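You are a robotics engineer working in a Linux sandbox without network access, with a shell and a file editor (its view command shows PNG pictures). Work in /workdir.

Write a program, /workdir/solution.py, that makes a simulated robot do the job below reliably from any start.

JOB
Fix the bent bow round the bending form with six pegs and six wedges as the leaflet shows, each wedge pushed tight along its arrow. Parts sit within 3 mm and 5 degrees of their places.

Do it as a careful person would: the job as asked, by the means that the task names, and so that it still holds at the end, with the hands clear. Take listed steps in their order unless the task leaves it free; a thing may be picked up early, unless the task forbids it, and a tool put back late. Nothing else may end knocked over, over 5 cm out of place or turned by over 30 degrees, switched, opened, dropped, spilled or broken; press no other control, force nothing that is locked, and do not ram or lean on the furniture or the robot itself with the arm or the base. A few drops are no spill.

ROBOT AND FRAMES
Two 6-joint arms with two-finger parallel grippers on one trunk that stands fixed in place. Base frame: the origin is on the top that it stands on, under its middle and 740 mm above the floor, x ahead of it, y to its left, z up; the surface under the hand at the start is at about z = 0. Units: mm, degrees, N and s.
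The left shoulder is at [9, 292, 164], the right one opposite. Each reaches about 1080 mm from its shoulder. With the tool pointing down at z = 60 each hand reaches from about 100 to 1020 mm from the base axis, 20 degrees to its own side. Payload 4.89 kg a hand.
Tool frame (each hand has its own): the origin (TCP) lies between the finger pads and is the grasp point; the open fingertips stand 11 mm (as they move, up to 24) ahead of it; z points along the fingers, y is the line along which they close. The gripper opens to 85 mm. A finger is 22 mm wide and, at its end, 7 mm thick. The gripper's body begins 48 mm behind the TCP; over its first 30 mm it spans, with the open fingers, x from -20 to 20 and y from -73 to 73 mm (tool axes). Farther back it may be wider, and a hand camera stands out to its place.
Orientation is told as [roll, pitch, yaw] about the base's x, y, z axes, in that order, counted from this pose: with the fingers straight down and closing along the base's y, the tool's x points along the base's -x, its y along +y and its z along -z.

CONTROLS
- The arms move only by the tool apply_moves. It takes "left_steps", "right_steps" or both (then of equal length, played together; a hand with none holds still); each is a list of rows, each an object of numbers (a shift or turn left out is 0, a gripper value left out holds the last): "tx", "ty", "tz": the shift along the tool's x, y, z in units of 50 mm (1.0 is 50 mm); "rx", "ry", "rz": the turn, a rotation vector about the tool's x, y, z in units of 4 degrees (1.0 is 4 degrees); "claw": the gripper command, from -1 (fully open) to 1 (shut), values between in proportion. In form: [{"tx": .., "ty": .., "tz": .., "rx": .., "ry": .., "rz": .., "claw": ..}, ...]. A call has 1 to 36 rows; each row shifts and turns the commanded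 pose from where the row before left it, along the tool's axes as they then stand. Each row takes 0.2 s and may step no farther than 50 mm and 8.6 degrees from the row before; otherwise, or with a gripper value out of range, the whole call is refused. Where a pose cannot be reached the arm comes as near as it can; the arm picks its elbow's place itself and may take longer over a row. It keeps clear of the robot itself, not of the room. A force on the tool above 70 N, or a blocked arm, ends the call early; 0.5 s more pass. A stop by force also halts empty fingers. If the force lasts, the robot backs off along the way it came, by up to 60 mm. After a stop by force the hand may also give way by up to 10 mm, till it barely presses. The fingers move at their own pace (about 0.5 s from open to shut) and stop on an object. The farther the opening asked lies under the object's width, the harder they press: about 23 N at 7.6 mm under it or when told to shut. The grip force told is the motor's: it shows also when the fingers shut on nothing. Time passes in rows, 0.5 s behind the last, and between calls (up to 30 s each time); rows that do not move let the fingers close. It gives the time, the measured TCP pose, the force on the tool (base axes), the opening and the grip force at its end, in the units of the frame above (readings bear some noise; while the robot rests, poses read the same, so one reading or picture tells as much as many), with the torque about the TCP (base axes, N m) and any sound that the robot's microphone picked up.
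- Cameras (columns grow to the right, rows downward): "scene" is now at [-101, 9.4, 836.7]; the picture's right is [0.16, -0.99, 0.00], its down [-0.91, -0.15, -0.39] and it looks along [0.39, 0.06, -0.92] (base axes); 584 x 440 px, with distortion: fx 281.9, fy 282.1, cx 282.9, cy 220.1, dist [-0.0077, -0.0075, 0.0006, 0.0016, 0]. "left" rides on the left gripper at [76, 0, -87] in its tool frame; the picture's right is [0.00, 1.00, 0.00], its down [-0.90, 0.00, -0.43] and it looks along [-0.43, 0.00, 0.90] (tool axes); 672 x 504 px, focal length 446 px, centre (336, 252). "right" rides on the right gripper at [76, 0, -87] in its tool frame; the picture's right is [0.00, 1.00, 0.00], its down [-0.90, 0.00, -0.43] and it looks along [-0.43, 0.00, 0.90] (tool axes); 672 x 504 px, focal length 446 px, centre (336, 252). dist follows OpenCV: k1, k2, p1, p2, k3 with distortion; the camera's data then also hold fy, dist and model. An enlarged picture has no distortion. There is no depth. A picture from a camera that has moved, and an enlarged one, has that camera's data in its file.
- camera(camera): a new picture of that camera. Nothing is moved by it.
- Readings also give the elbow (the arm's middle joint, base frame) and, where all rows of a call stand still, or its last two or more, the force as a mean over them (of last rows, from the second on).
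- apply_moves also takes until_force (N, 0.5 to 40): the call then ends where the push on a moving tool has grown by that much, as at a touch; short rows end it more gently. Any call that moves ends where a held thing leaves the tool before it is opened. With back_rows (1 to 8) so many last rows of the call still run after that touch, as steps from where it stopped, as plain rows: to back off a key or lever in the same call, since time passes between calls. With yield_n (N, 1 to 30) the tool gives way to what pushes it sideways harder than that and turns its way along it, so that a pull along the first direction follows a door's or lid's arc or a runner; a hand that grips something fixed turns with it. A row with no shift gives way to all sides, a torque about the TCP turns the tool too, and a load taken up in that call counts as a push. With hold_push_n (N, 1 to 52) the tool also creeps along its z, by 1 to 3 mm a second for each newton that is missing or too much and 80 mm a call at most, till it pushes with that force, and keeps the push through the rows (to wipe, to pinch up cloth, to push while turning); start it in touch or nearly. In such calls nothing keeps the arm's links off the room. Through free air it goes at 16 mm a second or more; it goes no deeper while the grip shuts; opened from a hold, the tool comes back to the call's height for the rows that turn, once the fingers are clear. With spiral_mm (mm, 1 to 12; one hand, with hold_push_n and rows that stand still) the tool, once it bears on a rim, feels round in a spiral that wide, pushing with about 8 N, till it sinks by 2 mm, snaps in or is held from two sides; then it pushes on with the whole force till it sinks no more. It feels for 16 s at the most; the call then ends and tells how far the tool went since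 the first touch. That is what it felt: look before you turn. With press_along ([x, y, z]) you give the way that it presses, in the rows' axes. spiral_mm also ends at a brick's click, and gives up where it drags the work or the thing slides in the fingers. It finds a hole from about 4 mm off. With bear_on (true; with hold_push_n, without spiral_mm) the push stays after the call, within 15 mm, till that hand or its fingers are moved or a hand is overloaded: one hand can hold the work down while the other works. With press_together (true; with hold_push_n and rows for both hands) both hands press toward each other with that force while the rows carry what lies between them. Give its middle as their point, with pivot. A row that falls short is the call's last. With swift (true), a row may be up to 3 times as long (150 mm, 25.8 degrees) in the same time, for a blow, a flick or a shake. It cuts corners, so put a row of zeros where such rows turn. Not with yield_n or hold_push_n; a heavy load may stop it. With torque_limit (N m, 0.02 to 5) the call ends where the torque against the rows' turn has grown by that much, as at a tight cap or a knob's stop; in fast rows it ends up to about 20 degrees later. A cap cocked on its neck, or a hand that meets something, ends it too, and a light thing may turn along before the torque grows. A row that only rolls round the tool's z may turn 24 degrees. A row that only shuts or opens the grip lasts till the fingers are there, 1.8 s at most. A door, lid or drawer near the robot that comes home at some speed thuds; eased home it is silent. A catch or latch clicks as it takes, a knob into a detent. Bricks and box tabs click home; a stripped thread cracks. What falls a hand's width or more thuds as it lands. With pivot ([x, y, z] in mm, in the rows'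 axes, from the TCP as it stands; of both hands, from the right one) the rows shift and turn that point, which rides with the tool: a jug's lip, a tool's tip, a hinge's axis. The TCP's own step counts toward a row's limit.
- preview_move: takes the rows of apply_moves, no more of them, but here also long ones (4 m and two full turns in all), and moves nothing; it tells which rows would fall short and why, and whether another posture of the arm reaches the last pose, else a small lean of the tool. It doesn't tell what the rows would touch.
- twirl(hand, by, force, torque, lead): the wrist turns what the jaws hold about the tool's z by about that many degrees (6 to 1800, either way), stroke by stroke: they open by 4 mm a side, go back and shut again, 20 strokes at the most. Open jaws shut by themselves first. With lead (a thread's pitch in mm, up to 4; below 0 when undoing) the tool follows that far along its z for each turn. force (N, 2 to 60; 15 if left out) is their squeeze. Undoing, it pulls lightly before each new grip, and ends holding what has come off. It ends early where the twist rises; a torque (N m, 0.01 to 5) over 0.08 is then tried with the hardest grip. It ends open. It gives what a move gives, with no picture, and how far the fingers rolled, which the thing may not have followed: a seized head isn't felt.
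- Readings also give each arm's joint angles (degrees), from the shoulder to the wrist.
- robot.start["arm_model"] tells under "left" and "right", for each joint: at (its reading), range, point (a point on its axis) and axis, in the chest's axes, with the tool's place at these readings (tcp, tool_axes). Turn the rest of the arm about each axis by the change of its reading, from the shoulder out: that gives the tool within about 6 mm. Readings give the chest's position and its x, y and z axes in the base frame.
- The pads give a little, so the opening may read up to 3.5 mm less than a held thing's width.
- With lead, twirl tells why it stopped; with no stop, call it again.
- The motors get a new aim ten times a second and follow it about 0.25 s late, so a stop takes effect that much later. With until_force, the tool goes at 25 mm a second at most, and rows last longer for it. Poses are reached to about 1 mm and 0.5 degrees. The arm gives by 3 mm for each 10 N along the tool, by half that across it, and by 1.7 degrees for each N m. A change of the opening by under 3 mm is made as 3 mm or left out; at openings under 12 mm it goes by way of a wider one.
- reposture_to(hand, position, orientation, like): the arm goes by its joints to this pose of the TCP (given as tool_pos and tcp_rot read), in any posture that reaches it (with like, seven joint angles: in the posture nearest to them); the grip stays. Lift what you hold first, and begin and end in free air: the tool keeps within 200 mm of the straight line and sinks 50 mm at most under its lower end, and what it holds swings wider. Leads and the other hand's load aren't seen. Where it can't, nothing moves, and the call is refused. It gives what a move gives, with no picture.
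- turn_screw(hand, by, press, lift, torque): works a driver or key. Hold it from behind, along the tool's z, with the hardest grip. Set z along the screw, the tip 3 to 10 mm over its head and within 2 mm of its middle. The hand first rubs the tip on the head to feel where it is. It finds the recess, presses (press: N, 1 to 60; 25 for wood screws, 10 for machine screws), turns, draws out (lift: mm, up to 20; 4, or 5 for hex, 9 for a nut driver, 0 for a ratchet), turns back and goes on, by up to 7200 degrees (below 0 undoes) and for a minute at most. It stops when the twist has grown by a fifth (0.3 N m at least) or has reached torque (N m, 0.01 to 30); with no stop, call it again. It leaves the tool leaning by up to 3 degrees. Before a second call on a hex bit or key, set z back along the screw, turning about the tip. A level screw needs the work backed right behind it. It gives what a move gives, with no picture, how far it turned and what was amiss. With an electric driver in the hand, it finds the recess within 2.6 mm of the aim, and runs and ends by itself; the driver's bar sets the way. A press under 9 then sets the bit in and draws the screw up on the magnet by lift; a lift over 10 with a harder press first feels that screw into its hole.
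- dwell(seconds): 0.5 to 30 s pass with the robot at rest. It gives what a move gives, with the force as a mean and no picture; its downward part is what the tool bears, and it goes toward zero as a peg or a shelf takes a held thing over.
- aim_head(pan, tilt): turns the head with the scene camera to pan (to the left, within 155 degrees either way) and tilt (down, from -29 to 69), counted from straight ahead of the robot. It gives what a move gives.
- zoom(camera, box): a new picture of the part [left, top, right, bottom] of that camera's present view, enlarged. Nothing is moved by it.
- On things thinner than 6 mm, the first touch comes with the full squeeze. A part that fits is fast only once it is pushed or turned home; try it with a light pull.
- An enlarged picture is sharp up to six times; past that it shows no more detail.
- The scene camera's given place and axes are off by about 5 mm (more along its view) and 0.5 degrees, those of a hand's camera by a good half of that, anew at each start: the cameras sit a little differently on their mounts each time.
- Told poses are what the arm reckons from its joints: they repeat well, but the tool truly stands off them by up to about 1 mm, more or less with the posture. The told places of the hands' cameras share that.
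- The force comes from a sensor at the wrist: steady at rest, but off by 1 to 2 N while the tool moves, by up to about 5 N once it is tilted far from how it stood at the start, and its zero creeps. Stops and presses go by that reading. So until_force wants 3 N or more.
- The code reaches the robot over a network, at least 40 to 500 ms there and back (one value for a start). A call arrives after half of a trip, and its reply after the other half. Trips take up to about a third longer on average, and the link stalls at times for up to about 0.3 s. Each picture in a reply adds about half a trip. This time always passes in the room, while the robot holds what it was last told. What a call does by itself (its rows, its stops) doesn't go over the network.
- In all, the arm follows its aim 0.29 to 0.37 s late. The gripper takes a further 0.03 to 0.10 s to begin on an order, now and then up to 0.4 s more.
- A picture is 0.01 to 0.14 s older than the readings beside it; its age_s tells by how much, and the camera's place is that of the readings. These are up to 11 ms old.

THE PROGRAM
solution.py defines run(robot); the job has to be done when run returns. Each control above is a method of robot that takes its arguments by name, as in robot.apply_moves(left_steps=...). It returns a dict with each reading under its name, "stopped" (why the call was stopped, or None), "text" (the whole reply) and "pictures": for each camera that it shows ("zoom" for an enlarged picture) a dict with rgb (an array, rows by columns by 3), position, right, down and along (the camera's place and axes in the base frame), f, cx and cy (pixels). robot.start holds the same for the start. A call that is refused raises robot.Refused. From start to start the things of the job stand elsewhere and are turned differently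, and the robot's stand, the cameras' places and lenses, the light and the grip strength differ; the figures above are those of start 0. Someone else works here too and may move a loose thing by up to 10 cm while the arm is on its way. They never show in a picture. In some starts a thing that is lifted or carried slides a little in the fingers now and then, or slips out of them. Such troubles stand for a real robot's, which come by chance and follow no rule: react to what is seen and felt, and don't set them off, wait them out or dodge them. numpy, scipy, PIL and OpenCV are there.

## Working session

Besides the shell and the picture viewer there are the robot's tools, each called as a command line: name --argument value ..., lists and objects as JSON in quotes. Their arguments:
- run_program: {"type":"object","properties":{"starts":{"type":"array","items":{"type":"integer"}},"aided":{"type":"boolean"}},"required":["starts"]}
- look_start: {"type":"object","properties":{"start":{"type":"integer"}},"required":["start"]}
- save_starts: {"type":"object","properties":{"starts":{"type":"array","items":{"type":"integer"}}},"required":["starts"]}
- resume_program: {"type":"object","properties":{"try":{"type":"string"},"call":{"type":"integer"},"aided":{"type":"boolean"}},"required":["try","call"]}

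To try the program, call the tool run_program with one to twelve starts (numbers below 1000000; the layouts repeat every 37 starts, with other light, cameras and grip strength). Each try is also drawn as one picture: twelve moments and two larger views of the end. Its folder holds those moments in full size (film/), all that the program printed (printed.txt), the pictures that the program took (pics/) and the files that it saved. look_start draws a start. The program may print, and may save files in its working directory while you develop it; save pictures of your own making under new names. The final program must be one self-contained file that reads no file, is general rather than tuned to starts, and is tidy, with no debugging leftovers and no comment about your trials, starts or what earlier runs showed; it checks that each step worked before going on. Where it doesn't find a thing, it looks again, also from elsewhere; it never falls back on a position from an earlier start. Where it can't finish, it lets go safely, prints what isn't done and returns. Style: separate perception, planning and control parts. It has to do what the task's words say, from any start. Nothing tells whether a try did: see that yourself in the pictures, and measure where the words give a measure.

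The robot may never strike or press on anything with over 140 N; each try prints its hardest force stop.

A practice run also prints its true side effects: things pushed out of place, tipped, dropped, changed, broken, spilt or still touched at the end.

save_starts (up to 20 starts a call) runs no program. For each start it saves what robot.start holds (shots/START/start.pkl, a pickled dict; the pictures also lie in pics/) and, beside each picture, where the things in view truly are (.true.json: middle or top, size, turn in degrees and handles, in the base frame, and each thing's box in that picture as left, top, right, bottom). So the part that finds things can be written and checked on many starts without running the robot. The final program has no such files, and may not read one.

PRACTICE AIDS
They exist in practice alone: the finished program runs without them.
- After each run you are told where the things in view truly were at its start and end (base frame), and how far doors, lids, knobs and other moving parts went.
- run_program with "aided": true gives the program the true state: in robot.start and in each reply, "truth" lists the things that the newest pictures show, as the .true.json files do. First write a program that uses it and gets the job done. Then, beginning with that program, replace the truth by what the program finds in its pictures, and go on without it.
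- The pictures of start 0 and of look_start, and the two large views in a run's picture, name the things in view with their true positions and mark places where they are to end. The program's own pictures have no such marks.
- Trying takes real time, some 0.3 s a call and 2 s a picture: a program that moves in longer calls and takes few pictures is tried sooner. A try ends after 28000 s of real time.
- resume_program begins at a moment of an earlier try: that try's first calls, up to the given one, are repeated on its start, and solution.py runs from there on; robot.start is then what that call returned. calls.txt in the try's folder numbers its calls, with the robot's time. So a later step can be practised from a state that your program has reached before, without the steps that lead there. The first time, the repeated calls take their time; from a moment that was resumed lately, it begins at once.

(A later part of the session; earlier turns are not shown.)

```bash
cd /workdir && cat src/00_head.py src/10_geometry.py
```

```text
"""Wedge a bent bow round a bending form.

The leaflet's steps are: lay the bow round the form, set the six pegs, drive
the three wedges on the left and then the three on the right.

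The file has five parts: geometry, perception, planning, control and the job.
Lengths are in mm, angles in degrees, forces in N; a pose is a 4 x 4 matrix.
"""

import contextlib
import itertools
from collections import namedtuple

import cv2
import numpy as np
from scipy import ndimage
from scipy.optimize import least_squares
from scipy.spatial.transform import Rotation


class Trouble(Exception):
    """A step did not work out; it may be tried again."""


class NoWay(Trouble):
    """A pose cannot be reached from here."""


class Slipped(Trouble):
    """A part has left the fingers near `place`."""

    def __init__(self, shape, place):
        super().__init__(f"the {shape.name} slipped out of the fingers")
        self.shape, self.place = shape, place


# =============================================================================
# Geometry: poses, the shapes of the parts and the ways to hold them
# =============================================================================

def shift(x=0.0, y=0.0, z=0.0):
    pose = np.eye(4)
    pose[:3, 3] = x, y, z
    return pose


def turn(x=0.0, y=0.0, z=0.0):
    """The pose for a rotation vector."""
    pose = np.eye(4)
    pose[:3, :3] = Rotation.from_rotvec([x, y, z], degrees=True).as_matrix()
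    return pose


def step_pose(six):
    return shift(*six[:3]) @ turn(*six[3:])


def level(x, y, z, yaw):
    return shift(x, y, z) @ turn(z=yaw)


def inverse(pose):
    return np.linalg.inv(pose)


def carry(pose, points):
    return np.asarray(points, float) @ pose[:3, :3].T + pose[:3, 3]


def place_of(pose):
    return pose[:3, 3]


def yaw_of(pose):
    return np.degrees(np.arctan2(pose[1, 0], pose[0, 0]))


def tilt_of(pose):
    """The angle between a pose's z axis and the vertical, up or down."""
    return np.degrees(np.arccos(min(1.0, abs(pose[2, 2]))))


def rotation_of(pose):
    return Rotation.from_matrix(pose[:3, :3]).as_rotvec(degrees=True)


def apart(a, b):
    """The distance between two poses as seen from above."""
    return np.linalg.norm(a[:2, 3] - b[:2, 3])


def difference(a, b):
    """The distance and the angle between two poses."""
    between = inverse(a) @ b
    return np.linalg.norm(place_of(between)), np.linalg.norm(rotation_of(between))


def wrap(angle):
    return (angle + 180.0) % 360.0 - 180.0


def unit(vectors):
    return vectors / np.maximum(np.linalg.norm(vectors, axis=-1, keepdims=True), 1e-9)


def circle(angles):
    angles = np.radians(angles)
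    return np.stack([np.cos(angles), np.sin(angles), np.zeros_like(angles)], -1)


def lattice(xs, ys, zs):
    return np.stack(np.meshgrid(xs, ys, zs, indexing="ij"), -1).reshape(-1, 3).astype(float)


def oblong(low, high):
    return np.array([(low[0], low[1]), (high[0], low[1]), (high[0], high[1]), (low[0], high[1])])


def outward_normals(outline):
    sides = unit(np.roll(outline, -1, 0) - outline)
    return np.c_[sides[:, 1], -sides[:, 0], np.zeros(len(sides))]


class Solid:
    """A convex prism, as the planes of its faces. The arms keep `margin` off it."""

    def __init__(self, pose, outline, bottom, top, margin=0.0):
        outline = np.asarray(outline, float)[:, :2]
        outward = outward_normals(outline)
        self.normals = np.vstack([outward, (0, 0, 1), (0, 0, -1)]) @ pose[:3, :3].T
        self.offsets = (np.r_[(outward[:, :2] * outline).sum(1), top, -bottom]
                        + self.normals @ place_of(pose))
        self.top = max(carry(pose, np.c_[outline, np.full(len(outline), z)])[:, 2].max()
                       for z in (bottom, top))
        self.margin = margin

    def distance(self, points):
        return (points @ self.normals.T - self.offsets).max(-1)

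    def blocks(self, eye, points, grown):
        """Which points it hides from the eye, when grown by so much."""
        slopes = (points - eye) @ self.normals.T + 1e-9
        meets = (self.offsets + grown - self.normals @ eye) / slopes
        enters = np.where(slopes < 0, meets, 0.0).max(-1)
        return enters < np.where(slopes > 0, meets, 1.0).min(-1).clip(max=1.0)


class Rod:
    """A link of the robot: a capsule, or one for each pose of a track."""

    top, margin = np.inf, 0.0

    def __init__(self, start, end, radius):
        self.start, self.end, self.radius = np.asarray(start), np.asarray(end), radius

    def distance(self, points):
        axis = (self.end - self.start)[..., None, :]
        offsets = points - self.start[..., None, :]
        share = ((offsets * axis).sum(-1) / (axis * axis).sum(-1)).clip(0, 1)
        return np.linalg.norm(offsets - share[..., None] * axis, axis=-1) - self.radius


class Shape:
    """An upright prism with chamfered rims, as points along its edges.

    Each point has the direction of its edge and the normals of the two faces
    that meet there. The origin lies at half height.
    """

    def __init__(self, name, outline, height, chamfer, spacing, pieces=None):
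        outline = np.array(outline, float)[:, :2]
        self.name, self.height, self.pieces = name, height, pieces or [outline]
        outward = outward_normals(outline)
        before = np.roll(outward, 1, 0)
        mitre = (outward + before) / (1 + (outward * before).sum(1, keepdims=True))
        up = np.tile([0.0, 0.0, 1.0], (len(outline), 1))
        corners = np.c_[outline, np.zeros(len(outline))]
        wall = up * (height / 2 - chamfer)
        edges = [(corners - wall, corners + wall, before, outward)]
        for sense in (1, -1):
            bevel = unit(outward + sense * up)
            rim = corners - chamfer * mitre + sense * up * height / 2
            for ring, face in ((rim, sense * up), (corners + sense * wall, outward)):
                edges.append((ring, np.roll(ring, -1, 0), face, bevel))
        samples = []
        for start, end, one, other in zip(*(np.vstack(part) for part in zip(*edges))):
            count = max(1, round(np.linalg.norm(end - start) / spacing))
            for share in (np.arange(count) + 0.5) / count:
                samples.append((start + share * (end - start), unit(end - start), one, other))
        self.points, self.tangents, self.faces, self.other_faces = map(np.array, zip(*samples))
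        self.sharp = (self.faces * self.other_faces).sum(1) < 0.8
        self.sparse = self.points[np.unique(np.round(self.points / 9), axis=0,
                                            return_index=True)[1]]

    def edges(self, pose, eye, creases=False):
        """Points on the outline as seen from eye, and the way out across it."""
        points = carry(pose, self.points)
        axes = pose[:3, :3].T
        sight = unit(points - eye)
        one, other = self.faces @ axes, self.other_faces @ axes
        sees_one, sees_other = (one * sight).sum(1) < 0, (other * sight).sum(1) < 0
        chosen = (sees_one & sees_other & self.sharp) if creases else (sees_one != sees_other)
        points, facing = points[chosen], (one + other)[chosen]
        across = np.cross(self.tangents[chosen] @ axes, sight[chosen])
        plain = np.linalg.norm(across, axis=1) > 0.25
        across = unit(across) * np.sign((across * facing).sum(1, keepdims=True))
        return points[plain], across[plain]

    def solids(self, pose, margin=0.0):
        return [Solid(pose, piece, -self.height / 2, self.height / 2, margin)
                for piece in self.pieces]


# ---- the parts
# The bow and the board have their origin at the centre of the arc and x toward
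# the crown; the wedge has x toward its thin end.

BOW_INNER, BOW_OUTER, BOW_LEG = 100.2, 114.2, 95.0
BOW_MIDDLE = (BOW_INNER + BOW_OUTER) / 2
WEDGE_LENGTH, WEDGE_THICK, WEDGE_THIN = 60.0, 18.0, 4.0
WEDGE_TAPER = np.degrees(np.arctan((WEDGE_THICK - WEDGE_THIN) / 2 / WEDGE_LENGTH))
PEG_RADIUS = 8.0


def u_line(radius, leg, step=10):
    """A half circle with a straight leg at each end."""
    arc = circle(np.arange(-90, 91, step))[:, :2] * radius
    return np.vstack([(-leg, -radius), arc, (-leg, radius)])


def bow_shape():
    outline = np.vstack([u_line(BOW_OUTER, BOW_LEG), u_line(BOW_INNER, BOW_LEG)[::-1]])
    outer, inner = u_line(BOW_OUTER, BOW_LEG, 15), u_line(BOW_INNER, BOW_LEG, 15)
    pieces = list(np.stack([outer[:-1], outer[1:], inner[1:], inner[:-1]], 1))
    return Shape("bow", outline, 20.0, 0.6, 7.0, pieces)


BOW = bow_shape()
WEDGE = Shape("wedge", [(-30, -9), (30, -2), (30, 2), (-30, 9)], 22.0, 0.5, 2.5)
PEG = Shape("peg", circle(np.arange(0, 360, 15)) * PEG_RADIUS, 68.0, 1.5, 3.0,
            [circle(np.arange(0, 360, 30)) * PEG_RADIUS * 1.03])
BLOCK = Shape("peg block", oblong((-72.5, -47.5), (72.5, 47.5)), 26.0, 1.5, 6.0)
LEAFLET = Shape("leaflet", oblong((-148.5, -210), (148.5, 210)), 3.0, 0.5, 12.0)
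ARROW_HEAD = Shape("arrow", [(0, -5), (11.8, 0), (0, 5)], 0.1, 0.01, 0.8)

BLOCK_SLOTS = lattice((-50, 0, 50), (-25, 25), [6.0])  # where the pegs' feet stand

# ---- the board

BOARD_TOP, FORM_TOP, HOLE_DEPTH = 30.0, 54.0, 25.0
BOARD_OUTLINE, FORM_OUTLINE = oblong((-123, -170), (161, 170)), u_line(100.0, 90.0, 15)
HOLE_RADIUS, SCREW_RADIUS, HOLE_OFFSET = 7.9, 4.4, 18.7
SCREWS = np.vstack([lattice((-110.2, 148.2), (-157.8, 157.8), [BOARD_TOP + 0.6]),
                    lattice([-50], (-50, 50), [FORM_TOP + 0.6]), [(50, 0, FORM_TOP + 0.6)]])
BOW_SEAT = shift(z=BOARD_TOP + BOW.height / 2)
DRAWN_ADVANCE = 26.1  # how far past its peg the leaflet draws a wedge's tip

WedgeState = namedtuple("WedgeState", "advance gap swing")


class Station:
    """One hole of the board with its arrow.

    The frame lies on the board at the bow's outer face with x along the arrow;
    the hole is on the side that `side` (1 left, -1 right) gives for -y.
    """

    def __init__(self, name, side, angle, down_leg=0.0):
        self.name, self.side, self.on_leg = name, side, down_leg > 0
        self.frame = (turn(z=side * angle) @ shift(BOW_OUTER, side * down_leg, BOARD_TOP)
                      @ turn(z=side * 90))
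        self.hole = carry(self.frame, (0, -side * HOLE_OFFSET, 0))
        self.peg = shift(*self.hole) @ shift(z=PEG.height / 2 - HOLE_DEPTH)
        self.drawn = WedgeState(DRAWN_ADVANCE, 0.0, 0.0 if self.on_leg else -1.4)
        along, out = (13.4, 37.6) if self.on_leg else (12.9, 38.1)
        self.arrow = self.frame @ level(along, -side * out, 0.1, side * self.drawn.swing)

    def wedge_at(self, advance, gap, swing):
        """A wedge's pose, its tip `advance` past the peg and `gap` off the bow,
        its thick end swung out by `swing`."""
        return (self.frame @ shift(advance, -self.side * gap, WEDGE.height / 2)
                @ turn(z=self.side * (swing + WEDGE_TAPER))
                @ shift(-WEDGE_LENGTH / 2, -self.side * WEDGE_THIN / 2))

    def state_of(self, wedge):
        local = inverse(self.frame) @ wedge
        x, y, _ = carry(local, (WEDGE_LENGTH / 2, self.side * WEDGE_THIN / 2, 0))
        return WedgeState(x, -self.side * y, self.side * yaw_of(local) - WEDGE_TAPER)


# On each side the crown comes first, to seat the bow, and the leg before the
# shoulder, whose wedge would lie in its way.
STATIONS = [Station(f"{word} {name}", side, *where)
            for word, side in (("left", 1), ("right", -1))
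            for name, where in (("crown", (21.4,)), ("leg", (90.0, 58.4)), ("shoulder", (71.4,)))]
HOLES = np.array([station.hole for station in STATIONS]) - (0, 0, 1.0)

# ---- the hand, in its tool frame

FINGERS_DOWN = turn(y=180)
FINGERTIP, FINGER_HALF_WIDTH, PAD_DEPTH, FULL_OPENING = 24.0, 11.0, 8.0, 85.0
PAD = shift(z=FINGERTIP - PAD_DEPTH)  # the part of the pads that holds
CAMERA_BOXES = [((20, -28, -122), (100, 28, -80)), ((-57, -28, -125), (-20, 28, -80))]


def hand_down(x, y, z, yaw):
    return level(x, y, z, yaw) @ FINGERS_DOWN


def gripper_boxes(opening):
    """The gripper as boxes (low corner, high corner)."""
    tip, half = np.interp(opening, (20, 40, 60, 85), (FINGERTIP, 22.5, 19, 11)), opening / 2
    widest = np.interp(opening, (0, 60), (65, 73))
    one_side = [((-11, half, tip - 6), (11, half + 7, tip)),
                ((-11, half, tip - 24), (11, half + 14, tip - 6)),
                ((-11, half, tip - 40), (11, half + 20, tip - 24)),
                ((-16, half, tip - 65), (16, min(half + 42, widest), tip - 40)),
                ((-20, 0, -85), (20, widest, max(-48, tip - 65)))]
    return one_side + [((a[0], -b[1], a[2]), (b[0], -a[1], b[2])) for a, b in one_side]


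# ---- how parts rest, and how they can be held

Grip = namedtuple("Grip", "pose opening width")
Posture = namedtuple("Posture", "shape rest alike grips")
Posture.__doc__ = """A way to rest: the pose over the spot, the turns that leave it looking
the same, and grips to take it by, in the spot's frame."""


def grips(x, y, low, heading, leans, width, room=7.0):
    """Grips at (x, y) that close across `heading`, their lowest corner at `low`.

    The wrist leans toward the heading. Each comes with the camera on either side.
    """
    found = []
    for lean, flip in itertools.product(leans, (180, 0)):
        cos, sin, _ = circle(abs(lean))
        pad = level(x, y, low + PAD_DEPTH * cos + FINGER_HALF_WIDTH * sin, heading)
        found.append(Grip(pad @ turn(y=lean) @ turn(z=flip) @ FINGERS_DOWN @ inverse(PAD),
                          width + 2 * room, width))
    return found


def bow_grips(angle, leans=(0,), down_leg=0.0):
    x, y, _ = circle(angle) * BOW_MIDDLE
    return grips(x - down_leg, y, 3.0, angle + 90, leans, BOW_OUTER - BOW_INNER, 9.0)


def wedge_grips(x, face, leans=(0,), low=4.0):
    """Grips with one pad flat on a face; the other bears on its rear edge."""
    rear = max(x - FINGER_HALF_WIDTH, -WEDGE_LENGTH / 2)
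    slope = np.tan(np.radians(WEDGE_TAPER))
    return grips(x, -face * (x - rear) * slope, low, -face * WEDGE_TAPER, leans,
                 (WEDGE_THICK + WEDGE_THIN) / 2 - 2 * rear * slope)


def joined(lists):
    return list(itertools.chain.from_iterable(lists))


LEANS = (0, 20, -20, 40, -40)
BOW_FLAT = Posture(BOW, shift(z=10), (0,), joined(
    [bow_grips(angle, LEANS[:3]) for angle in (0, 30, -30, 60, -60, 85, -85)]
    + [bow_grips(angle, LEANS[:3], 25) for angle in (90, -90)]))
PEG_UPRIGHT = Posture(PEG, shift(z=34), range(0, 180, 30), grips(0, 0, 50, 0, LEANS, 16))
PEG_LYING = Posture(PEG, shift(z=8) @ turn(y=90), (0, 180),
                    joined(grips(x, 0, 2, 0, (45, 55), 16, 10) for x in (16, 24, 2)))
WEDGE_UPRIGHT = Posture(WEDGE, shift(z=11), (0,), joined(
    wedge_grips(x, face, LEANS, low) for x in (-12, -26, 4) for face, low in ((1, 4), (-1, 10))))
WEDGE_ON_SIDE = Posture(WEDGE, shift(z=5.46) @ turn(y=WEDGE_TAPER) @ turn(x=90), (0,),
                        joined(grips(x, 0, 2, 0, (50, 40), 22) for x in (-6, 4)))
WEDGE_ON_END = Posture(WEDGE, shift(z=30) @ turn(y=-90), (0, 180),
                       grips(-5, 0, 12, 0, (-45,), 15, 9))
BLOCK_FLAT = Posture(BLOCK, shift(z=13), (0, 180), [])
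LEAFLET_LEANING = Posture(LEAFLET, shift(z=132.5) @ turn(y=-63), (0,), [])

# For each shape the posture that it is used in comes first; each of the others
# is turned into the one before it by a regrasp.
POSTURES = {BOW: [BOW_FLAT], PEG: [PEG_UPRIGHT, PEG_LYING], BLOCK: [BLOCK_FLAT],
            WEDGE: [WEDGE_UPRIGHT, WEDGE_ON_END, WEDGE_ON_SIDE], LEAFLET: [LEAFLET_LEANING]}


class Part:
    """A thing at rest. `spot` is the level frame on the surface under it."""

    def __init__(self, posture, spot):
        self.posture, self.spot, self.shape = posture, spot, posture.shape
        self.pose = spot @ posture.rest
        self.regrasps = [each is posture for each in POSTURES[self.shape]].index(True)
        self.solids = self.shape.solids(self.pose, margin=1.5)


def resting(posture, pose):
    return Part(posture, pose @ inverse(posture.rest))
```

```bash
cd /workdir && cat src/20_perception.py src/22_board.py
```

```text
# =============================================================================
# Perception: pictures in, poses out
# =============================================================================

Fit = namedtuple("Fit", "pose support seen")
Fit.__doc__ = "A pose, the share of its outline that edges bear out, the share in view."


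class View:
    """A picture with its camera's pose. Colours are counted from the table's."""

    def __init__(self, picture, mount, tool=None, opening=FULL_OPENING):
        self.told = np.eye(4)
        self.told[:3] = np.column_stack(
            [picture[key] for key in ("right", "down", "along", "position")])
        self.pose = self.told @ mount
        self.focal, self.centre = picture["f"], np.array([picture["cx"], picture["cy"]])
        self.gripper = [] if tool is None else [
            Solid(tool, oblong(low, high), low[2], high[2]) for low, high in gripper_boxes(opening)]
        rgb = np.asarray(picture["rgb"], np.float32)
        self.size = np.array(rgb.shape[1::-1])
        self.tone = np.sqrt(rgb + 4)
        logs = np.log(cv2.GaussianBlur(rgb, (0, 0), 0.8) + 6)
        self.colour = np.dstack([logs[..., 0] - logs[..., 1], logs[..., 1] - logs[..., 2],
                                 logs[..., 1]])
        self.balance(np.zeros(3))

    @property
    def eye(self):
        return place_of(self.pose)

    def balance(self, table_colour):
        self.red, self.yellow, self.light = (
            self.colour[..., i] - np.float32(table_colour[i]) for i in range(3))
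        self.warm = self.red + self.yellow
        self.likenesses = {}
        return self

    def pixels(self, points, pose=None):
        local = carry(inverse(self.pose if pose is None else pose), points)
        return self.centre + self.focal * local[..., :2] / np.maximum(local[..., 2:], 1.0)

    def pixel_size(self, point):
        return np.linalg.norm(point - self.eye) / self.focal

    def sample(self, image, points):
        """The image's values at a grid (rows x columns x 3) of points."""
        pixels = self.pixels(points).astype(np.float32)
        return cv2.remap(image, pixels[..., 0], pixels[..., 1], cv2.INTER_LINEAR,
                         borderMode=cv2.BORDER_REPLICATE)

    def shows(self, points, others=()):
        """Which points lie in the picture, behind neither the gripper nor `others`."""
        pixels = self.pixels(points)
        shown = ((pixels > 3) & (pixels < self.size - 4)).all(-1)
        for solids, grown in ((self.gripper, 1.0), (others, -0.7)):
            for solid in solids:
                shown[shown] = ~solid.blocks(self.eye, points[shown], grown)
        return shown

    def shows_bare_table(self, grid):
        return ((np.abs(self.sample(self.warm, grid)) < 0.15)
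                & (np.abs(self.sample(self.light, grid)) < 0.6) & self.shows(grid))

    def likeness(self, shape):
        """How much each pixel looks like the material of a shape, from 0 to 1."""
        if shape not in self.likenesses:
            if shape is WEDGE:
                image = ramp(self.red, 0.44, 0.56) * ramp(self.yellow - self.red, 0.18, 0.05)
            elif shape is PEG:
                image = ramp(self.red, 0.2, 0.35) * ramp(self.light, 0.35, 0.0)
            elif shape is LEAFLET:
                image = ramp(self.light, 0.45, 0.8) * ramp(self.warm, 0.62, 0.48)
            else:
                image = (ramp(self.warm, 0.35, 0.6) * ramp(self.red, 0.44, 0.36)
                         * ramp(self.light, -0.1, 0.4))
            self.likenesses[shape] = image
        return self.likenesses[shape]


def ramp(values, low, high):
    return np.clip((values - low) / (high - low), 0, 1).astype(np.float32)


def grid_of(xs, ys, z=0.0):
    return lattice(xs, ys, [z]).reshape(len(xs), len(ys), 3)


def table_colour(views):
    """The colour of the blue table top: the median of the bluest dull pixels."""
    spots = grid_of(np.arange(0, 700, 12), np.arange(-600, 600, 12))
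    colours = np.vstack([view.sample(view.colour, spots)[view.shows(spots)] for view in views])
    warmth = colours[:, 0] + colours[:, 1]
    dull = colours[:, 2] < np.log(130)
    bluest = np.percentile(warmth[dull], 8)
    return np.median(colours[dull & (warmth < bluest + 0.12)], axis=0)


# ---- fitting a shape to a picture

def sweep(view, posture, centre, reach, step, yaws):
    """The spot round `centre` at which a part best covers its own colour, and a score."""
    pixel = view.pixel_size(centre)
    grain = max(step / 2, pixel)
    image = cv2.GaussianBlur(view.likeness(posture.shape), (0, 0), 0.6 * grain / pixel)
    offsets = np.arange(-reach, reach + step / 2, step)
    shifts = lattice(offsets, offsets, [0])
    best = (None, -np.inf)
    for yaw in yaws:
        spot = level(*centre, yaw)
        points, across = posture.shape.edges(spot @ posture.rest, view.eye)
        every = slice(None, None, max(1, len(points) // 50))
        points, across = points[every], across[every] * (1.5 + grain)
        scores = (view.sample(image, shifts[:, None] + points - across)
                  - view.sample(image, shifts[:, None] + points + across)).mean(1)
        if scores.max() > best[1]:
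            best = (shift(*shifts[scores.argmax()]) @ spot, scores.max())
    return best


def edge_profiles(view, points, across, reach):
    """Offsets across an outline, with the strength and exact offset of edges there."""
    step = view.pixel_size(points.mean(0)) / 2
    offsets = np.arange(-np.ceil(reach / step) - 5, np.ceil(reach / step) + 6) * step
    tone = view.sample(view.tone, points[:, None] + across[:, None] * offsets[:, None])
    slope = np.linalg.norm(ndimage.gaussian_filter1d(tone, 1.8, axis=1, order=1), axis=2) * 2
    before, here, after = slope[:, :-2], slope[:, 1:-1], slope[:, 2:]
    peaks = (here >= before) & (here > after)
    nudge = peaks * (after - before) / np.maximum(4 * here - 2 * (before + after), 1e-6)
    return offsets[1:-1] + nudge * step, peaks * here ** 2 / (here ** 2 + 0.35 ** 2)


def fit_shape(view, shape, pose, slack, reach=3.0, pivot=None, others=()):
    """Draw a shape's edges onto those in the picture.

    `slack` is how far the pose may be off, as shifts and turns in the frame
    `pivot` (level axes at the shape's origin if left out). `others` are solids
    that may stand in front of it.
    """
    pivot = shift(*place_of(pose)) if pivot is None else pivot
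    slack = np.maximum(np.array(slack, float), 1e-4)
    start, change = inverse(pivot) @ pose, np.zeros(6)
    for width in (reach, reach / 2, reach / 4, 0.0):
        outline, creases = shape.edges(pose, view.eye), shape.edges(pose, view.eye, True)
        points, across = np.vstack([outline[0], creases[0]]), np.vstack([outline[1], creases[1]])
        trust = np.r_[np.ones(len(outline[0])), np.full(len(creases[0]), 0.2)]
        shown = view.shows(points, others)
        seen = shown[trust == 1].mean()
        if shown[trust == 1].sum() < 12:
            return Fit(pose, 0.0, 0.0)
        points, across, trust = points[shown], across[shown], trust[shown]
        finest = max(0.4, 0.9 * view.pixel_size(points.mean(0)))
        width = max(width, finest)
        offsets, strength = edge_profiles(view, points, across, 2.5 * width)
        local, direction = carry(inverse(pivot), points), across @ pivot[:3, :3]
        slopes = np.c_[direction, np.radians(np.cross(local, direction))]
        move = np.zeros(6)
        for blur in np.geomspace(width, max(width / 2, finest), 8):
            pull = strength * np.exp(-0.5 * ((offsets - (slopes @ move)[:, None]) / blur) ** 2)
            total = pull.sum(1) + 1e-9
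            weight = trust * total / (total + 0.25) / (4 * blur ** 2)
            normal = slopes.T @ (slopes * weight[:, None]) + np.diag(slack ** -2)
            move = np.linalg.solve(normal, slopes.T @ (weight * (pull * offsets).sum(1) / total)
                                   - change / slack ** 2)
        change = change + move
        pose = pivot @ step_pose(change) @ start
    misses = (offsets - (slopes @ move)[:, None]) / (1.5 * finest)
    return Fit(pose, (strength * np.exp(-0.5 * misses ** 2)).max(1)[trust == 1].mean(), seen)


def colour_share(view, shape, pose, others=()):
    """How well the inside of a shape's outline shows its material."""
    points, across = shape.edges(pose, view.eye)
    inside = (points - across * 2.5)[view.shows(points, others)]
    return float(view.sample(view.likeness(shape), inside[None]).mean()) if len(inside) else 0.0


# ---- the board, and the cameras' mounts

def find_board(view, centre, reach, yaws):
    """The board's pose from the pattern of its six dark holes, or None."""
    step, rim = 1.5, 160
    offsets = np.arange(-reach - rim, reach + rim, step)
    grid = grid_of(centre[0] + offsets, centre[1] + offsets, BOARD_TOP)
    light = view.sample(view.light, grid)
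    dark = ndimage.gaussian_filter(light, 11 / step) - ndimage.gaussian_filter(light, 4 / step)
    dark = np.where(view.shows(grid), np.clip(dark, -0.2, 0.3), 0)
    edge = round(rim / step)
    span = len(offsets) - 2 * edge
    best, best_score = None, 0.75
    for yaw in yaws:
        corners = np.round(carry(turn(z=yaw), HOLES)[:, :2] / step).astype(int) + edge
        score = sum(dark[i:i + span, j:j + span] for i, j in corners)
        i, j = np.unravel_index(score.argmax(), score.shape)
        if score[i, j] > best_score:
            best, best_score = level(*grid[i + edge, j + edge, :2], 0, yaw), score[i, j]
    return best


def find_disc(view, image, centre, radius, reach):
    """The middle of a level disc that is darker than its surround, or None."""
    step, rim = 0.5, radius + 4
    offsets = np.arange(-reach - rim, reach + rim + 0.1, step)
    grid = grid_of(offsets, offsets) + centre
    half = int(rim / step)
    distance = np.hypot(*np.mgrid[-half:half + 1, -half:half + 1]) * step
    pattern = (distance > radius).astype(np.float32)
    match = cv2.matchTemplate(view.sample(image, grid), pattern, cv2.TM_CCOEFF_NORMED)
    i, j = np.unravel_index(match.argmax(), match.shape)
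    centre, spokes = grid[i + half, j + half], circle(np.arange(0, 360, 10))
    if match.max() < 0.6 or not view.shows(centre + spokes * (radius + 3)).all():
        return None
    radii = radius + np.arange(-2.5, 2.5, 0.1)
    terms = np.c_[spokes[:, :2], np.ones(len(spokes))]
    for _ in range(2):
        profiles = view.sample(image, centre + spokes[:, None] * radii[:, None])
        found = radii[ndimage.gaussian_filter1d(profiles, 3, axis=1, order=1).argmax(1)]
        ring = least_squares(lambda x: terms @ x - found, [0, 0, radius],
                             loss="soft_l1", f_scale=0.2)
        centre = centre + (*ring.x[:2], 0)
    return centre if np.median(np.abs(ring.fun)) < 0.3 else None


def find_hole(view, centre, reach):
    return find_disc(view, view.tone.sum(2), centre, HOLE_RADIUS, reach)


def board_marks(view, board, reach):
    """The holes and screws that a view shows: their board points and pixels."""
    marks = [(point, find_hole(view, carry(board, point), reach)) for point in HOLES]
    marks += [(point, find_disc(view, view.warm, carry(board, point), SCREW_RADIUS, reach))
              for point in SCREWS]
    marks = [mark for mark in marks if mark[1] is not None]
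    points, seen_at = np.reshape(marks, (-1, 2, 3)).transpose(1, 0, 2)
    return points, view.pixels(seen_at)


def calibrate(views, board, board_known=False):
    """A camera's true mount and the board's pose, from views of the board."""
    yaws = yaw_of(board) + np.arange(-3, 3.1, 1.0)
    guesses = [find_board(view, place_of(board), 35, yaws) for view in views]
    guesses = [board if guess is None else guess for guess in guesses]
    firmness = np.r_[[0.1] * 3, [1.0] * 3, [100.0 * board_known] * 3]
    unknown = np.zeros(9)

    def unpack(x):
        return step_pose(x[:6]), board @ level(x[6], x[7], 0, x[8])

    for reach in (7, 3):
        marks = [board_marks(*pair, reach) for pair in zip(views, guesses)]
        if sum(len(points) >= 4 for points, _ in marks) <= len(views) / 2:
            raise Trouble("too few of the board's holes and screws were seen")

        def misses(x):
            mount, pose = unpack(x)
            errors = [(view.pixels(carry(pose, points), view.told @ mount) - pixels).ravel()
                      for view, (points, pixels) in zip(views, marks)]
            return np.concatenate(errors + [x * firmness])

        solution = least_squares(misses, unknown, loss="soft_l1", f_scale=0.7)
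        unknown = solution.x
        mount, found = unpack(unknown)
        guesses = [found] * len(views)
        for view in views:
            view.pose = view.told @ mount
    if np.median(np.abs(solution.fun)) > 1.0:
        raise Trouble("the views of the board do not agree")
    return mount, found


def board_in_view(view, board):
    """The board's pose as this one view has it."""
    points, pixels = board_marks(view, board, 3)
    if len(points) < 4:
        return board

    def misses(x):
        return (view.pixels(carry(board @ level(x[0], x[1], 0, x[2]), points)) - pixels).ravel()

    x = least_squares(misses, np.zeros(3), loss="soft_l1", f_scale=0.5).x
    return board @ level(x[0], x[1], 0, x[2])


def find_table(view, board):
    """The table top's low and high corner in the board's frame."""
    xs, ys = np.arange(-800, 900, 10), np.arange(-1100, 1100, 10)
    bare = view.shows_bare_table(carry(board, grid_of(xs, ys)))
    bare = ndimage.binary_opening(bare, np.ones((5, 5)))
    xs, ys = xs[bare.sum(1) >= 20], ys[bare.sum(0) >= 20]
    if not len(xs) or not len(ys):
        raise Trouble("the table top was not found")
    return np.array([xs[0], ys[0]]) - 10, np.array([xs[-1], ys[-1]]) + 10
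```

```bash
cd /workdir && cat src/24_bench.py src/26_close.py src/30_planning.py
```

```text
# ---- what stands where

class Bench:
    """The table with the board, the things that lie about and those in their places."""

    def __init__(self, board, table):
        self.table = table
        self.loose, self.fitted = [], {}
        self.set_board(board)

    def set_board(self, board):
        self.board = board
        far, wide = self.table[1][0] + 20, 3000
        self.top = Solid(board, oblong((-wide, -wide), (wide, wide)), -wide, 0)
        self.wall = Solid(board, oblong((far, -wide), (wide, wide)), 0, wide)
        self.fixture = [Solid(board, BOARD_OUTLINE, 0, BOARD_TOP),
                        Solid(board, FORM_OUTLINE, 0, FORM_TOP)]

    def all_of(self, shape):
        return [part for part in self.loose if part.shape is shape]

    def forget(self, *parts):
        self.loose = [part for part in self.loose if part not in parts]

    def note(self, part):
        """Enter a part, in place of an older sighting of it."""
        reach = 18 if part.shape in (PEG, WEDGE) else np.inf
        self.forget(*(old for old in self.all_of(part.shape) if apart(old.spot, part.spot) < reach))
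        self.loose.append(part)

    def room(self):
        """The table, the wall and the leaflet with the space behind it."""
        return [self.top, self.wall] + [
            Solid(leaflet.pose, LEAFLET.pieces[0], -300, LEAFLET.height / 2, margin=5)
            for leaflet in self.all_of(LEAFLET)]

    def things(self, but=None):
        return self.fixture + joined(
            part.solids for part in self.loose + list(self.fitted.values())
            if part is not but and part.shape is not LEAFLET)

    def on_table(self, points):
        local = carry(inverse(self.board), points)[..., :2]
        return ((local > self.table[0]) & (local < self.table[1])).all(-1)

    def grounded(self, points):
        """The points, moved onto the surface that a thing would rest on there."""
        points = np.array(points, float) * (1, 1, 0)
        heights = [solid.top * (solid.distance(points + (0, 0, 1)) < 0)
                   for solid in self.fixture + joined(block.solids for block in self.all_of(BLOCK))]
        points[..., 2] = np.max(heights, axis=0)
        return points

    def spots(self, step):
        """A grid over the table top, in the board's frame."""
        low, high = self.table
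        return carry(self.board, grid_of(np.arange(low[0], high[0], step),
                                         np.arange(low[1], high[1], step)))


# ---- finding the loose things

Search = namedtuple("Search", "blur least reach step yaw_step")
Search.__doc__ = """How a shape is searched for: as a patch of its colour that is at
`least` so strong after a `blur`, and then within `reach` of the patch."""
SEARCHES = {WEDGE: Search(7, 0.25, 20, 4, 12), PEG: Search(7, 0.4, 28, 4, 12),
            BLOCK: Search(25, 0.35, 40, 8, 10), BOW: Search(60, 0.02, 130, 10, 8),
            LEAFLET: Search(70, 0.4, 130, 13, 6)}


def refit(view, part, others, reach=3.0, least_seen=0.25):
    """A resting part fitted anew, and how sure that is, from 0 to 1."""
    size = np.abs(part.shape.points[:, 0]).max()
    spin = 0 if part.posture is PEG_UPRIGHT else np.degrees(reach / size)
    fit = fit_shape(view, part.shape, part.pose, (reach, reach, 0, 0, 0, spin), reach,
                    others=others)
    colour = colour_share(view, part.shape, fit.pose, others)
    sure = fit.support * ramp(colour, 0.0, 0.5) * ramp(fit.seen, least_seen, 2 * least_seen)
    return resting(part.posture, fit.pose), float(sure)


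def identify(view, shape, centre, others, postures=None):
    """The part that rests near `centre`, in its likeliest posture, and how sure that is."""
    search, found = SEARCHES[shape], [(None, 0.0)]
    for posture in postures or POSTURES[shape]:
        yaws = np.arange(0, 360 / len(posture.alike), search.yaw_step)
        if posture is PEG_UPRIGHT:
            yaws = [0]
        elif shape is LEAFLET:
            yaws = np.arange(-30, 31, search.yaw_step)
        spot, score = sweep(view, posture, centre, search.reach, search.step, yaws)
        if score > 0.12:
            spot, _ = sweep(view, posture, place_of(spot), search.step, search.step / 3,
                            yaw_of(spot) + np.linspace(-1, 1, 7) * search.yaw_step)
            found.append(refit(view, Part(posture, spot), others, max(3.0, search.step / 2)))
    return max(found, key=lambda pair: pair[1])


def find_parts(view, bench, shape):
    """The loose parts of a shape that a view shows, pegs in their block aside."""
    search, step = SEARCHES[shape], 4.0
    others = bench.room()[2:] * (shape is not LEAFLET) + bench.fixture + joined(
        part.solids for part in bench.loose + list(bench.fitted.values())
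        if (part not in bench.loose or part.shape is not shape or in_block(part))
        and part.shape is not LEAFLET and (shape is not BLOCK or not in_block(part)))
    ground = bench.grounded(bench.spots(step))
    middles = ground + (0, 0, POSTURES[shape][-1].rest[2, 3])
    cover = view.sample(view.likeness(shape), middles) * view.shows(middles, others)
    if shape not in (PEG, WEDGE):
        cover *= bench.fixture[0].distance(ground * (1, 1, 0) + (0, 0, 1)) > 25
    cover = ndimage.gaussian_filter(cover, search.blur / step)
    peaks = (cover > search.least) & (
        cover == ndimage.maximum_filter(cover, round(2 * search.reach / step)))
    found = []
    for centre in ground[peaks][np.argsort(-cover[peaks])][:12]:
        part, sure = identify(view, shape, centre, others)
        if sure > 0.55 and all(apart(part.spot, other.spot) > 18 for other in found):
            found.append(part)
    return found


def in_block(part):
    return part.posture is PEG_UPRIGHT and abs(part.spot[2, 3] - BLOCK_SLOTS[0, 2]) < 1


def pegs_in(view, block):
    """The pegs that stand in the block."""
    fits = [refit(view, Part(PEG_UPRIGHT, block.spot @ shift(*slot)), block.solids, 2.0)
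            for slot in BLOCK_SLOTS]
    return [peg for peg, sure in fits if sure > 0.4]


# ---- parts in the hand and on the board

def refit_load(view, tool, load_shape, held, others):
    """How a part lies in the hand, which it may have slid or swivelled in."""
    pad = tool @ PAD
    span = np.linalg.norm(carry(inverse(PAD) @ held, load_shape.sparse), axis=1).max()
    swivel = np.degrees(4.0 / span)
    slack = (2.5, 0.7, 2.5, 1.0, swivel, 0.0 if load_shape is PEG else 2.5)
    fits = [(fit_shape(view, load_shape, pad @ shift(z=out) @ turn(y=steps * swivel)
                       @ inverse(PAD) @ held, slack, 3.0, pad, others), abs(steps) + out / 4)
            for steps in range(-4, 5) for out in (0, 4)]
    fit, _ = max(fits, key=lambda pair: pair[0].support - 0.01 * pair[1])
    return inverse(tool) @ fit.pose, fit.support


def read_wedge(view, board, station, expected, others):
    """A wedge's state at its station, measured from the arrow, and how sure that is."""
    arrow = fit_shape(view, ARROW_HEAD, board @ station.arrow, (1.5, 1.5, 0, 0, 0, 0), 2.0,
                      others=others)
    if arrow.support > 0.6 and arrow.seen > 0.6:
        board = arrow.pose @ inverse(station.arrow)
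    fits = [fit_shape(view, WEDGE, board @ station.wedge_at(advance, expected.gap, swing),
                      (3, 3, 0, 0, 0, 3), 2.0, others=others)
            for advance in expected.advance + np.array([0, -3, 3, -7])
            for swing in expected.swing + np.array([0, 4])]
    fit = max(fits, key=lambda each: each.support)
    return station.state_of(inverse(board) @ fit.pose), fit.support


# =============================================================================
# Planning: the arms' reach, clear routes and choices of grip
# =============================================================================

TRUNK = [Rod((0, 0, 0), (-65, 0, 330), 27), Rod((-65, 0, 330), (-110, 0, 900), 27),
         Solid(shift(), circle(np.arange(0, 360, 30)) * 58, 0, 40)]
MOST_TWIST = 172.0


class Arm:
    """One arm's geometry. All of its methods take tool poses, one or a stack."""

    def __init__(self, model, chest):
        base, shoulder, _, elbow, wrist, bend, flange = np.array(model["point"]) + chest
        across, along = np.array(model["axis"])[[1, 6]]
        self.base, self.side = base, np.sign(base[1])
        self.shoulder_offset = abs((shoulder - base) @ across)
        self.wrist_offset = abs((bend - base) @ across)
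        self.upper_arm = np.linalg.norm(np.cross(elbow - shoulder, across))
        self.forearm = np.linalg.norm(np.cross(wrist - elbow, across))
        self.wrist_link = np.linalg.norm(np.cross(flange - bend, along))
        self.hand = abs((model["tcp"] + chest - bend) @ along)

    def posture(self, tools):
        """Whether poses are in reach, the hand's turn, and where the joints are."""
        centre = tools[..., :3, 3] - self.hand * tools[..., :3, 2]
        out = centre - self.base
        radius = np.hypot(out[..., 0], out[..., 1])
        heading = np.degrees(np.arctan2(out[..., 1], out[..., 0])
                             + self.side * np.arcsin(np.minimum(1, self.wrist_offset / radius)))
        ahead, left = circle(heading), circle(heading + 90)
        link = unit(np.cross(tools[..., :3, 2], left))
        twist = np.degrees(np.arctan2(-(link * tools[..., :3, 1]).sum(-1),
                                      -(link * tools[..., :3, 0]).sum(-1)))
        bend = centre - self.wrist_link * link
        forward, up = ((bend - self.base) * ahead).sum(-1), bend[..., 2] - self.base[2]
        span = np.hypot(forward, up)
        rise = np.arctan2(up, forward) + np.arccos(np.clip(
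            (self.upper_arm ** 2 + span ** 2 - self.forearm ** 2) / (2 * self.upper_arm * span),
            -1, 1))
        upper = self.upper_arm * (np.cos(rise)[..., None] * ahead
                                  + np.sin(rise)[..., None] * (0, 0, 1))
        inward = -self.side * left
        shoulder = self.base + self.shoulder_offset * inward
        reached = ((radius > self.wrist_offset + 25) & (np.abs(twist) < MOST_TWIST)
                   & (span > 148) & (span < self.upper_arm + self.forearm - 15))
        return reached, heading + twist, (shoulder, shoulder + upper, self.base + upper,
                                          bend - self.wrist_offset * inward, bend, centre)

    def links(self, tools):
        """The arm as rods, from its base out."""
        joints = self.posture(tools)[2]
        base = np.broadcast_to(self.base, joints[0].shape)
        chain = (base * (1, 1, 0), base, *joints, tools[..., :3, 3] - 100 * tools[..., :3, 2])
        return [Rod(*ends, radius) for *ends, radius
                in zip(chain, chain[1:], (76, 70, 60, 62, 48, 46, 46, 44))]

    def as_obstacles(self, tool):
        return self.links(tool) + [Solid(tool, oblong((-57, -73), (100, 73)), -125, FINGERTIP)]

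    def coordinates(self, tool):
        """A pose as place, lean and yaw, the yaw counted on the way the wrist turns."""
        axis = np.cross((0, 0, -1.0), tool[:3, 2])
        lean = unit(axis) * np.degrees(np.arctan2(np.linalg.norm(axis), -tool[2, 2]))
        yaw = yaw_of(inverse(turn(*lean)) @ tool @ FINGERS_DOWN)
        wound = self.posture(tool)[1]
        return np.r_[place_of(tool), lean[:2], wound + wrap(yaw - wound)]


def track_through(stops, pace, turn_pace):
    """The poses on straight lines between stops, which are given as coordinates."""
    rows = []
    for a, b in zip(stops, stops[1:]):
        turning = np.linalg.norm((b - a)[3:5]) + abs(b[5] - a[5])
        count = np.ceil(max(np.linalg.norm((b - a)[:3]) / pace, turning / turn_pace, 1))
        rows.extend(np.linspace(a, b, int(count) + 1)[1:])
    rows, track = np.array(rows), np.tile(np.eye(4), (len(rows), 1, 1))
    lean = Rotation.from_rotvec(rows[:, [3, 4, 5]] * (1, 1, 0), degrees=True)
    yaw = Rotation.from_rotvec(rows[:, [3, 4, 5]] * (0, 0, 1), degrees=True)
    track[:, :3, :3], track[:, :3, 3] = (lean * yaw).as_matrix(), rows[:, :3]
    return track @ FINGERS_DOWN


def hand_points(opening, load=None):
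    """Points on the hand, and on a part that it holds, in the tool frame."""
    clouds = [] if load is None else [carry(load.pose, load.shape.sparse)]
    for low, high in gripper_boxes(opening) + CAMERA_BOXES:
        spacing = 8 if low[2] > -20 else 22
        points = lattice(*(np.linspace(a, b, int(np.ceil((b - a) / spacing)) + 1)
                           for a, b in zip(low, high)))
        clouds.append(points[(np.isclose(points, low) | np.isclose(points, high)).sum(1) >= 2])
    return np.vstack(clouds)


def clearance(arm, tools, body, obstacles):
    """For each pose, how far the hand and arm stay from the obstacles and each other."""
    links = arm.links(tools)
    points = body @ tools[:, :3, :3].transpose(0, 2, 1) + tools[:, None, :3, 3]
    shares = np.linspace(0, 1, 5)[:, None, None]
    beads = np.concatenate([rod.start + shares * (rod.end - rod.start) for rod in links[2:]])
    points = np.concatenate([beads.transpose(1, 0, 2), points], axis=1)
    radii = np.r_[np.repeat([rod.radius for rod in links[2:]], len(shares)), np.zeros(len(body))]
    beyond_forearm = slice(3 * len(shares), None)
    gaps = np.full(points.shape[:2], np.inf)
    for rod in links[:3]:
        gaps[:, beyond_forearm] = np.minimum(gaps[:, beyond_forearm],
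                                             rod.distance(points[:, beyond_forearm]))
    for obstacle in obstacles:
        low = points[..., 2] - radii < obstacle.top + 30
        gaps[low] = np.minimum(gaps[low], obstacle.distance(points[low]) - obstacle.margin)
    return np.where(arm.posture(tools)[0], (gaps - radii).min(1), -np.inf)


def detours(arm, start, goal):
    """Lists of stops that lead from one pose to another, the likeliest first."""
    a, b = arm.coordinates(start), arm.coordinates(goal)
    yield [a, b]
    heights = [z for z in np.r_[max(a[2], b[2]), 130:400:45] if z >= max(a[2], b[2])]
    over = [[a, np.r_[a[:2], z, a[3:]], np.r_[b[:2], z, b[3:]], b] for z in heights]
    yield from over[:3]
    hubs = lattice(np.arange(120, 481, 90), arm.base[1] + np.arange(-720, 721, 90), heights[:5])
    lengths = sum(np.linalg.norm(hubs - end[:3], axis=1) for end in (a, b))
    for hub in hubs[np.argsort(lengths)][:40]:
        middle = np.r_[hub, (a[3:] + b[3:]) / 2]
        first, last = (np.r_[end[:2], hub[2], end[3:]] for end in (a, b))
        yield [a, first, middle, last, b]
        yield [a, np.r_[hub, a[3:]], np.r_[hub, b[3:]], b]
    yield from over[3:]


def clear_routes(arm, start, goal, body, obstacles):
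    """Routes that keep well off the obstacles, or as far off as their ends do."""
    ends = np.array([start, goal])
    at_ends = np.nan_to_num(clearance(arm, ends, body, obstacles), neginf=0.0)
    tight = []
    for stops in detours(arm, start, goal):
        track = track_through(stops, 16, 6)
        if np.abs(np.diff(arm.posture(track)[1])).max(initial=0) > 90:
            continue
        away = np.linalg.norm(track[:, None, :3, 3] - ends[:, :3, 3], axis=2)
        allowed = (at_ends - 1 + 0.2 * np.maximum(away - 60, 0)).min(1)
        gaps = clearance(arm, track, body, obstacles)
        if (gaps >= np.minimum(allowed, 14)).all():
            yield stops
        elif (gaps >= np.minimum(allowed, 4)).all():
            tight.append(stops)
    yield from tight


def way_out(tool):
    """The poses by which a hand leaves a grip: up, then back along the fingers."""
    lifted = shift(z=30) @ tool
    return [lifted, lifted @ shift(z=-55)]


def way_in(arm, tool):
    """The way out of a grip, backward, as a track."""
    stops = [arm.coordinates(pose) for pose in way_out(tool)[::-1] + [tool]]
    return np.concatenate([[way_out(tool)[-1]], track_through(stops, 15, 6)])


def rest_pose(arm):
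    """Where a hand waits: off to its own side."""
    x, y, _ = arm.base + 380 * circle(arm.side * 75)
    return hand_down(x, y, 340, arm.side * 60)


def overlooks(arm, point, heights, obstacles):
    """Poses from which a hand's camera has a point in the middle of its view."""
    facing = np.degrees(np.arctan2(*(point - arm.base)[1::-1]))
    poses = np.array([hand_down(*(point - circle(facing + yaw) * back)[:2], z, facing + yaw)
                      for yaw in (0, 45, -45, 90, -90, 135, -135, 180) for z in heights
                      for back in (0.15 * z, 0.45 * z)])
    return list(poses[clearance(arm, poses, hand_points(FULL_OPENING), obstacles) > 15])


# ---- choosing a grip

Load = namedtuple("Load", "shape pose")
Load.__doc__ = "A part in the hand, with its pose in the tool frame."
Move = namedtuple("Move", "arm part grip take target final")
Move.__doc__ = """Taking a part with the tool at `take` and bringing it to `target`: to its
place on the board if `final`, else to where it can be taken anew."""


def takes(arm, part, part_grips, bench, robot):
    """The grips that are free, each with its tool pose and a cost."""
    others = bench.room()[1:] + bench.things(but=part) + robot
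    for grip, yaw in itertools.product(part_grips, part.posture.alike):
        tool = part.spot @ turn(z=yaw) @ grip.pose
        body = hand_points(grip.opening)
        if clearance(arm, tool[None], body, [bench.top])[0] > 1:
            gap = clearance(arm, way_in(arm, tool), body, others).min()
            if gap > 0.5:
                yield grip, tool, 12 * max(0, 10 - gap) + 2 * tilt_of(tool)


def can_give(move, bench, robot):
    """Whether the hand can bring the part of a move to its target."""
    load = Load(move.part.shape, inverse(move.take) @ move.part.pose)
    way = way_in(move.arm, move.target @ inverse(load.pose))
    things, room = bench.things(but=move.part), bench.room() + robot
    return (clearance(move.arm, way, hand_points(move.grip.opening),
                      room + things * (not move.final)).min() > 1
            and clearance(move.arm, way[:1], hand_points(move.grip.opening, load),
                          room + things)[0] > 1)


def regrasp_targets(arm, part, final_grips, bench, robot):
    """Poses to put a part down in, one posture nearer to the one it is used in."""
    posture = POSTURES[part.shape][max(0, part.regrasps - 1)]
    yaws = np.arange(0, 360, 30)
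    if part.shape is not BOW:
        return [bench.board @ level(0, 0, FORM_TOP, yaw) @ posture.rest for yaw in yaws]
    spots = bench.spots(40).reshape(-1, 3)
    spots = spots[np.argsort(np.linalg.norm(spots - place_of(part.spot), axis=1))]
    others = bench.room()[1:] + bench.things(but=part) + robot + arm.links(rest_pose(arm))[:1]
    found = []
    for spot, yaw in itertools.product(spots[:400], yaws):
        pose = level(*spot, yaw) @ posture.rest
        points = carry(pose, BOW.sparse)
        if (bench.on_table(points).all()
                and all(other.distance(points).min() > 25 for other in others)
                and any(cost < 1 for *_, cost
                        in takes(arm, resting(posture, pose), final_grips[:2], bench, robot)
                        )):
            found.append(pose)
            if len(found) == 16:
                break
    return found


def moves(shape, goals, bench, arms, busy_arm):
    """The moves that bring a part of this shape on toward its place, the best first.

    `goals` are pairs of a grip and the poses that it can bring the part to. What
    lies on the board comes first, then what needs no regrasp.
    """
    final_grips = [grip for grip, _ in goals]
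    for on_board, final in itertools.product((True, False), repeat=2):
        options = []
        for part, arm in itertools.product(bench.all_of(shape), arms):
            if (part.spot[2, 3] > BOARD_TOP - 1) != on_board or (final and part.regrasps):
                continue
            robot = TRUNK + joined(other.as_obstacles(rest_pose(other))
                                   for other in arms if other is not arm)
            distance = np.linalg.norm(place_of(part.spot) - arm.base)
            free = list(takes(arm, part, final_grips if final else part.posture.grips,
                              bench, robot))
            if free and not final:
                targets = regrasp_targets(arm, part, final_grips, bench, robot)
            for grip, take, cost in free:
                cost += 0.3 * distance + 40 * (arm is not busy_arm)
                if final:
                    rank = [each is grip for each in final_grips].index(True)
                    targets, cost = goals[rank][1], cost + 25 * rank
                for target in targets:
                    give = target @ inverse(part.pose) @ take
                    turning = abs(arm.posture(give)[1] - arm.posture(take)[1])
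                    options.append((cost + 0.1 * turning + 0.1 * apart(give, take), robot,
                                    Move(arm, part, grip, take, target, final)))
        for _, robot, move in sorted(options, key=lambda option: option[0]):
            if can_give(move, bench, robot):
                yield move


def bow_goals(board):
    """The bow is laid down forward of its seat, leaving room for the inner finger."""
    return [(grip, [board @ shift(x=26 + abs(angle) / 5) @ BOW_SEAT])
            for angle in (0, 15, -15, 30, -30) for grip in bow_grips(angle)]


def peg_goals(board, station):
    targets = [board @ station.peg @ turn(z=yaw) for yaw in range(0, 360, 30)]
    return [(grip, targets) for grip in PEG_UPRIGHT.grips[:2]]


def wedge_path(station):
    """The states that a wedge goes through from where it is put down.

    It starts swung out, with room for a finger between it and the bow.
    """
    swings = (21, 10, 4, 0, 0) if station.on_leg else (13, 5, 1, -2.5, -3.5)
    return [WedgeState(*state)
            for state in zip((0, 8, 14, 20, 24), (2.2, 1.2, 0.9, 0.5, 0.3), swings)]


def wedge_goals(board, station):
    target = board @ station.wedge_at(*wedge_path(station)[0])
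    return [(grip, [target]) for grip in wedge_grips(-29, station.side, low=7)]


def wedge_pusher(station):
    """The shut hand behind a wedge's thick end, in the wedge's frame."""
    return (shift(-WEDGE_LENGTH / 2 - FINGER_HALF_WIDTH, -station.side * (7 if station.on_leg else 2),
                  5 - WEDGE.height / 2 + FINGERTIP) @ turn(x=180))
```

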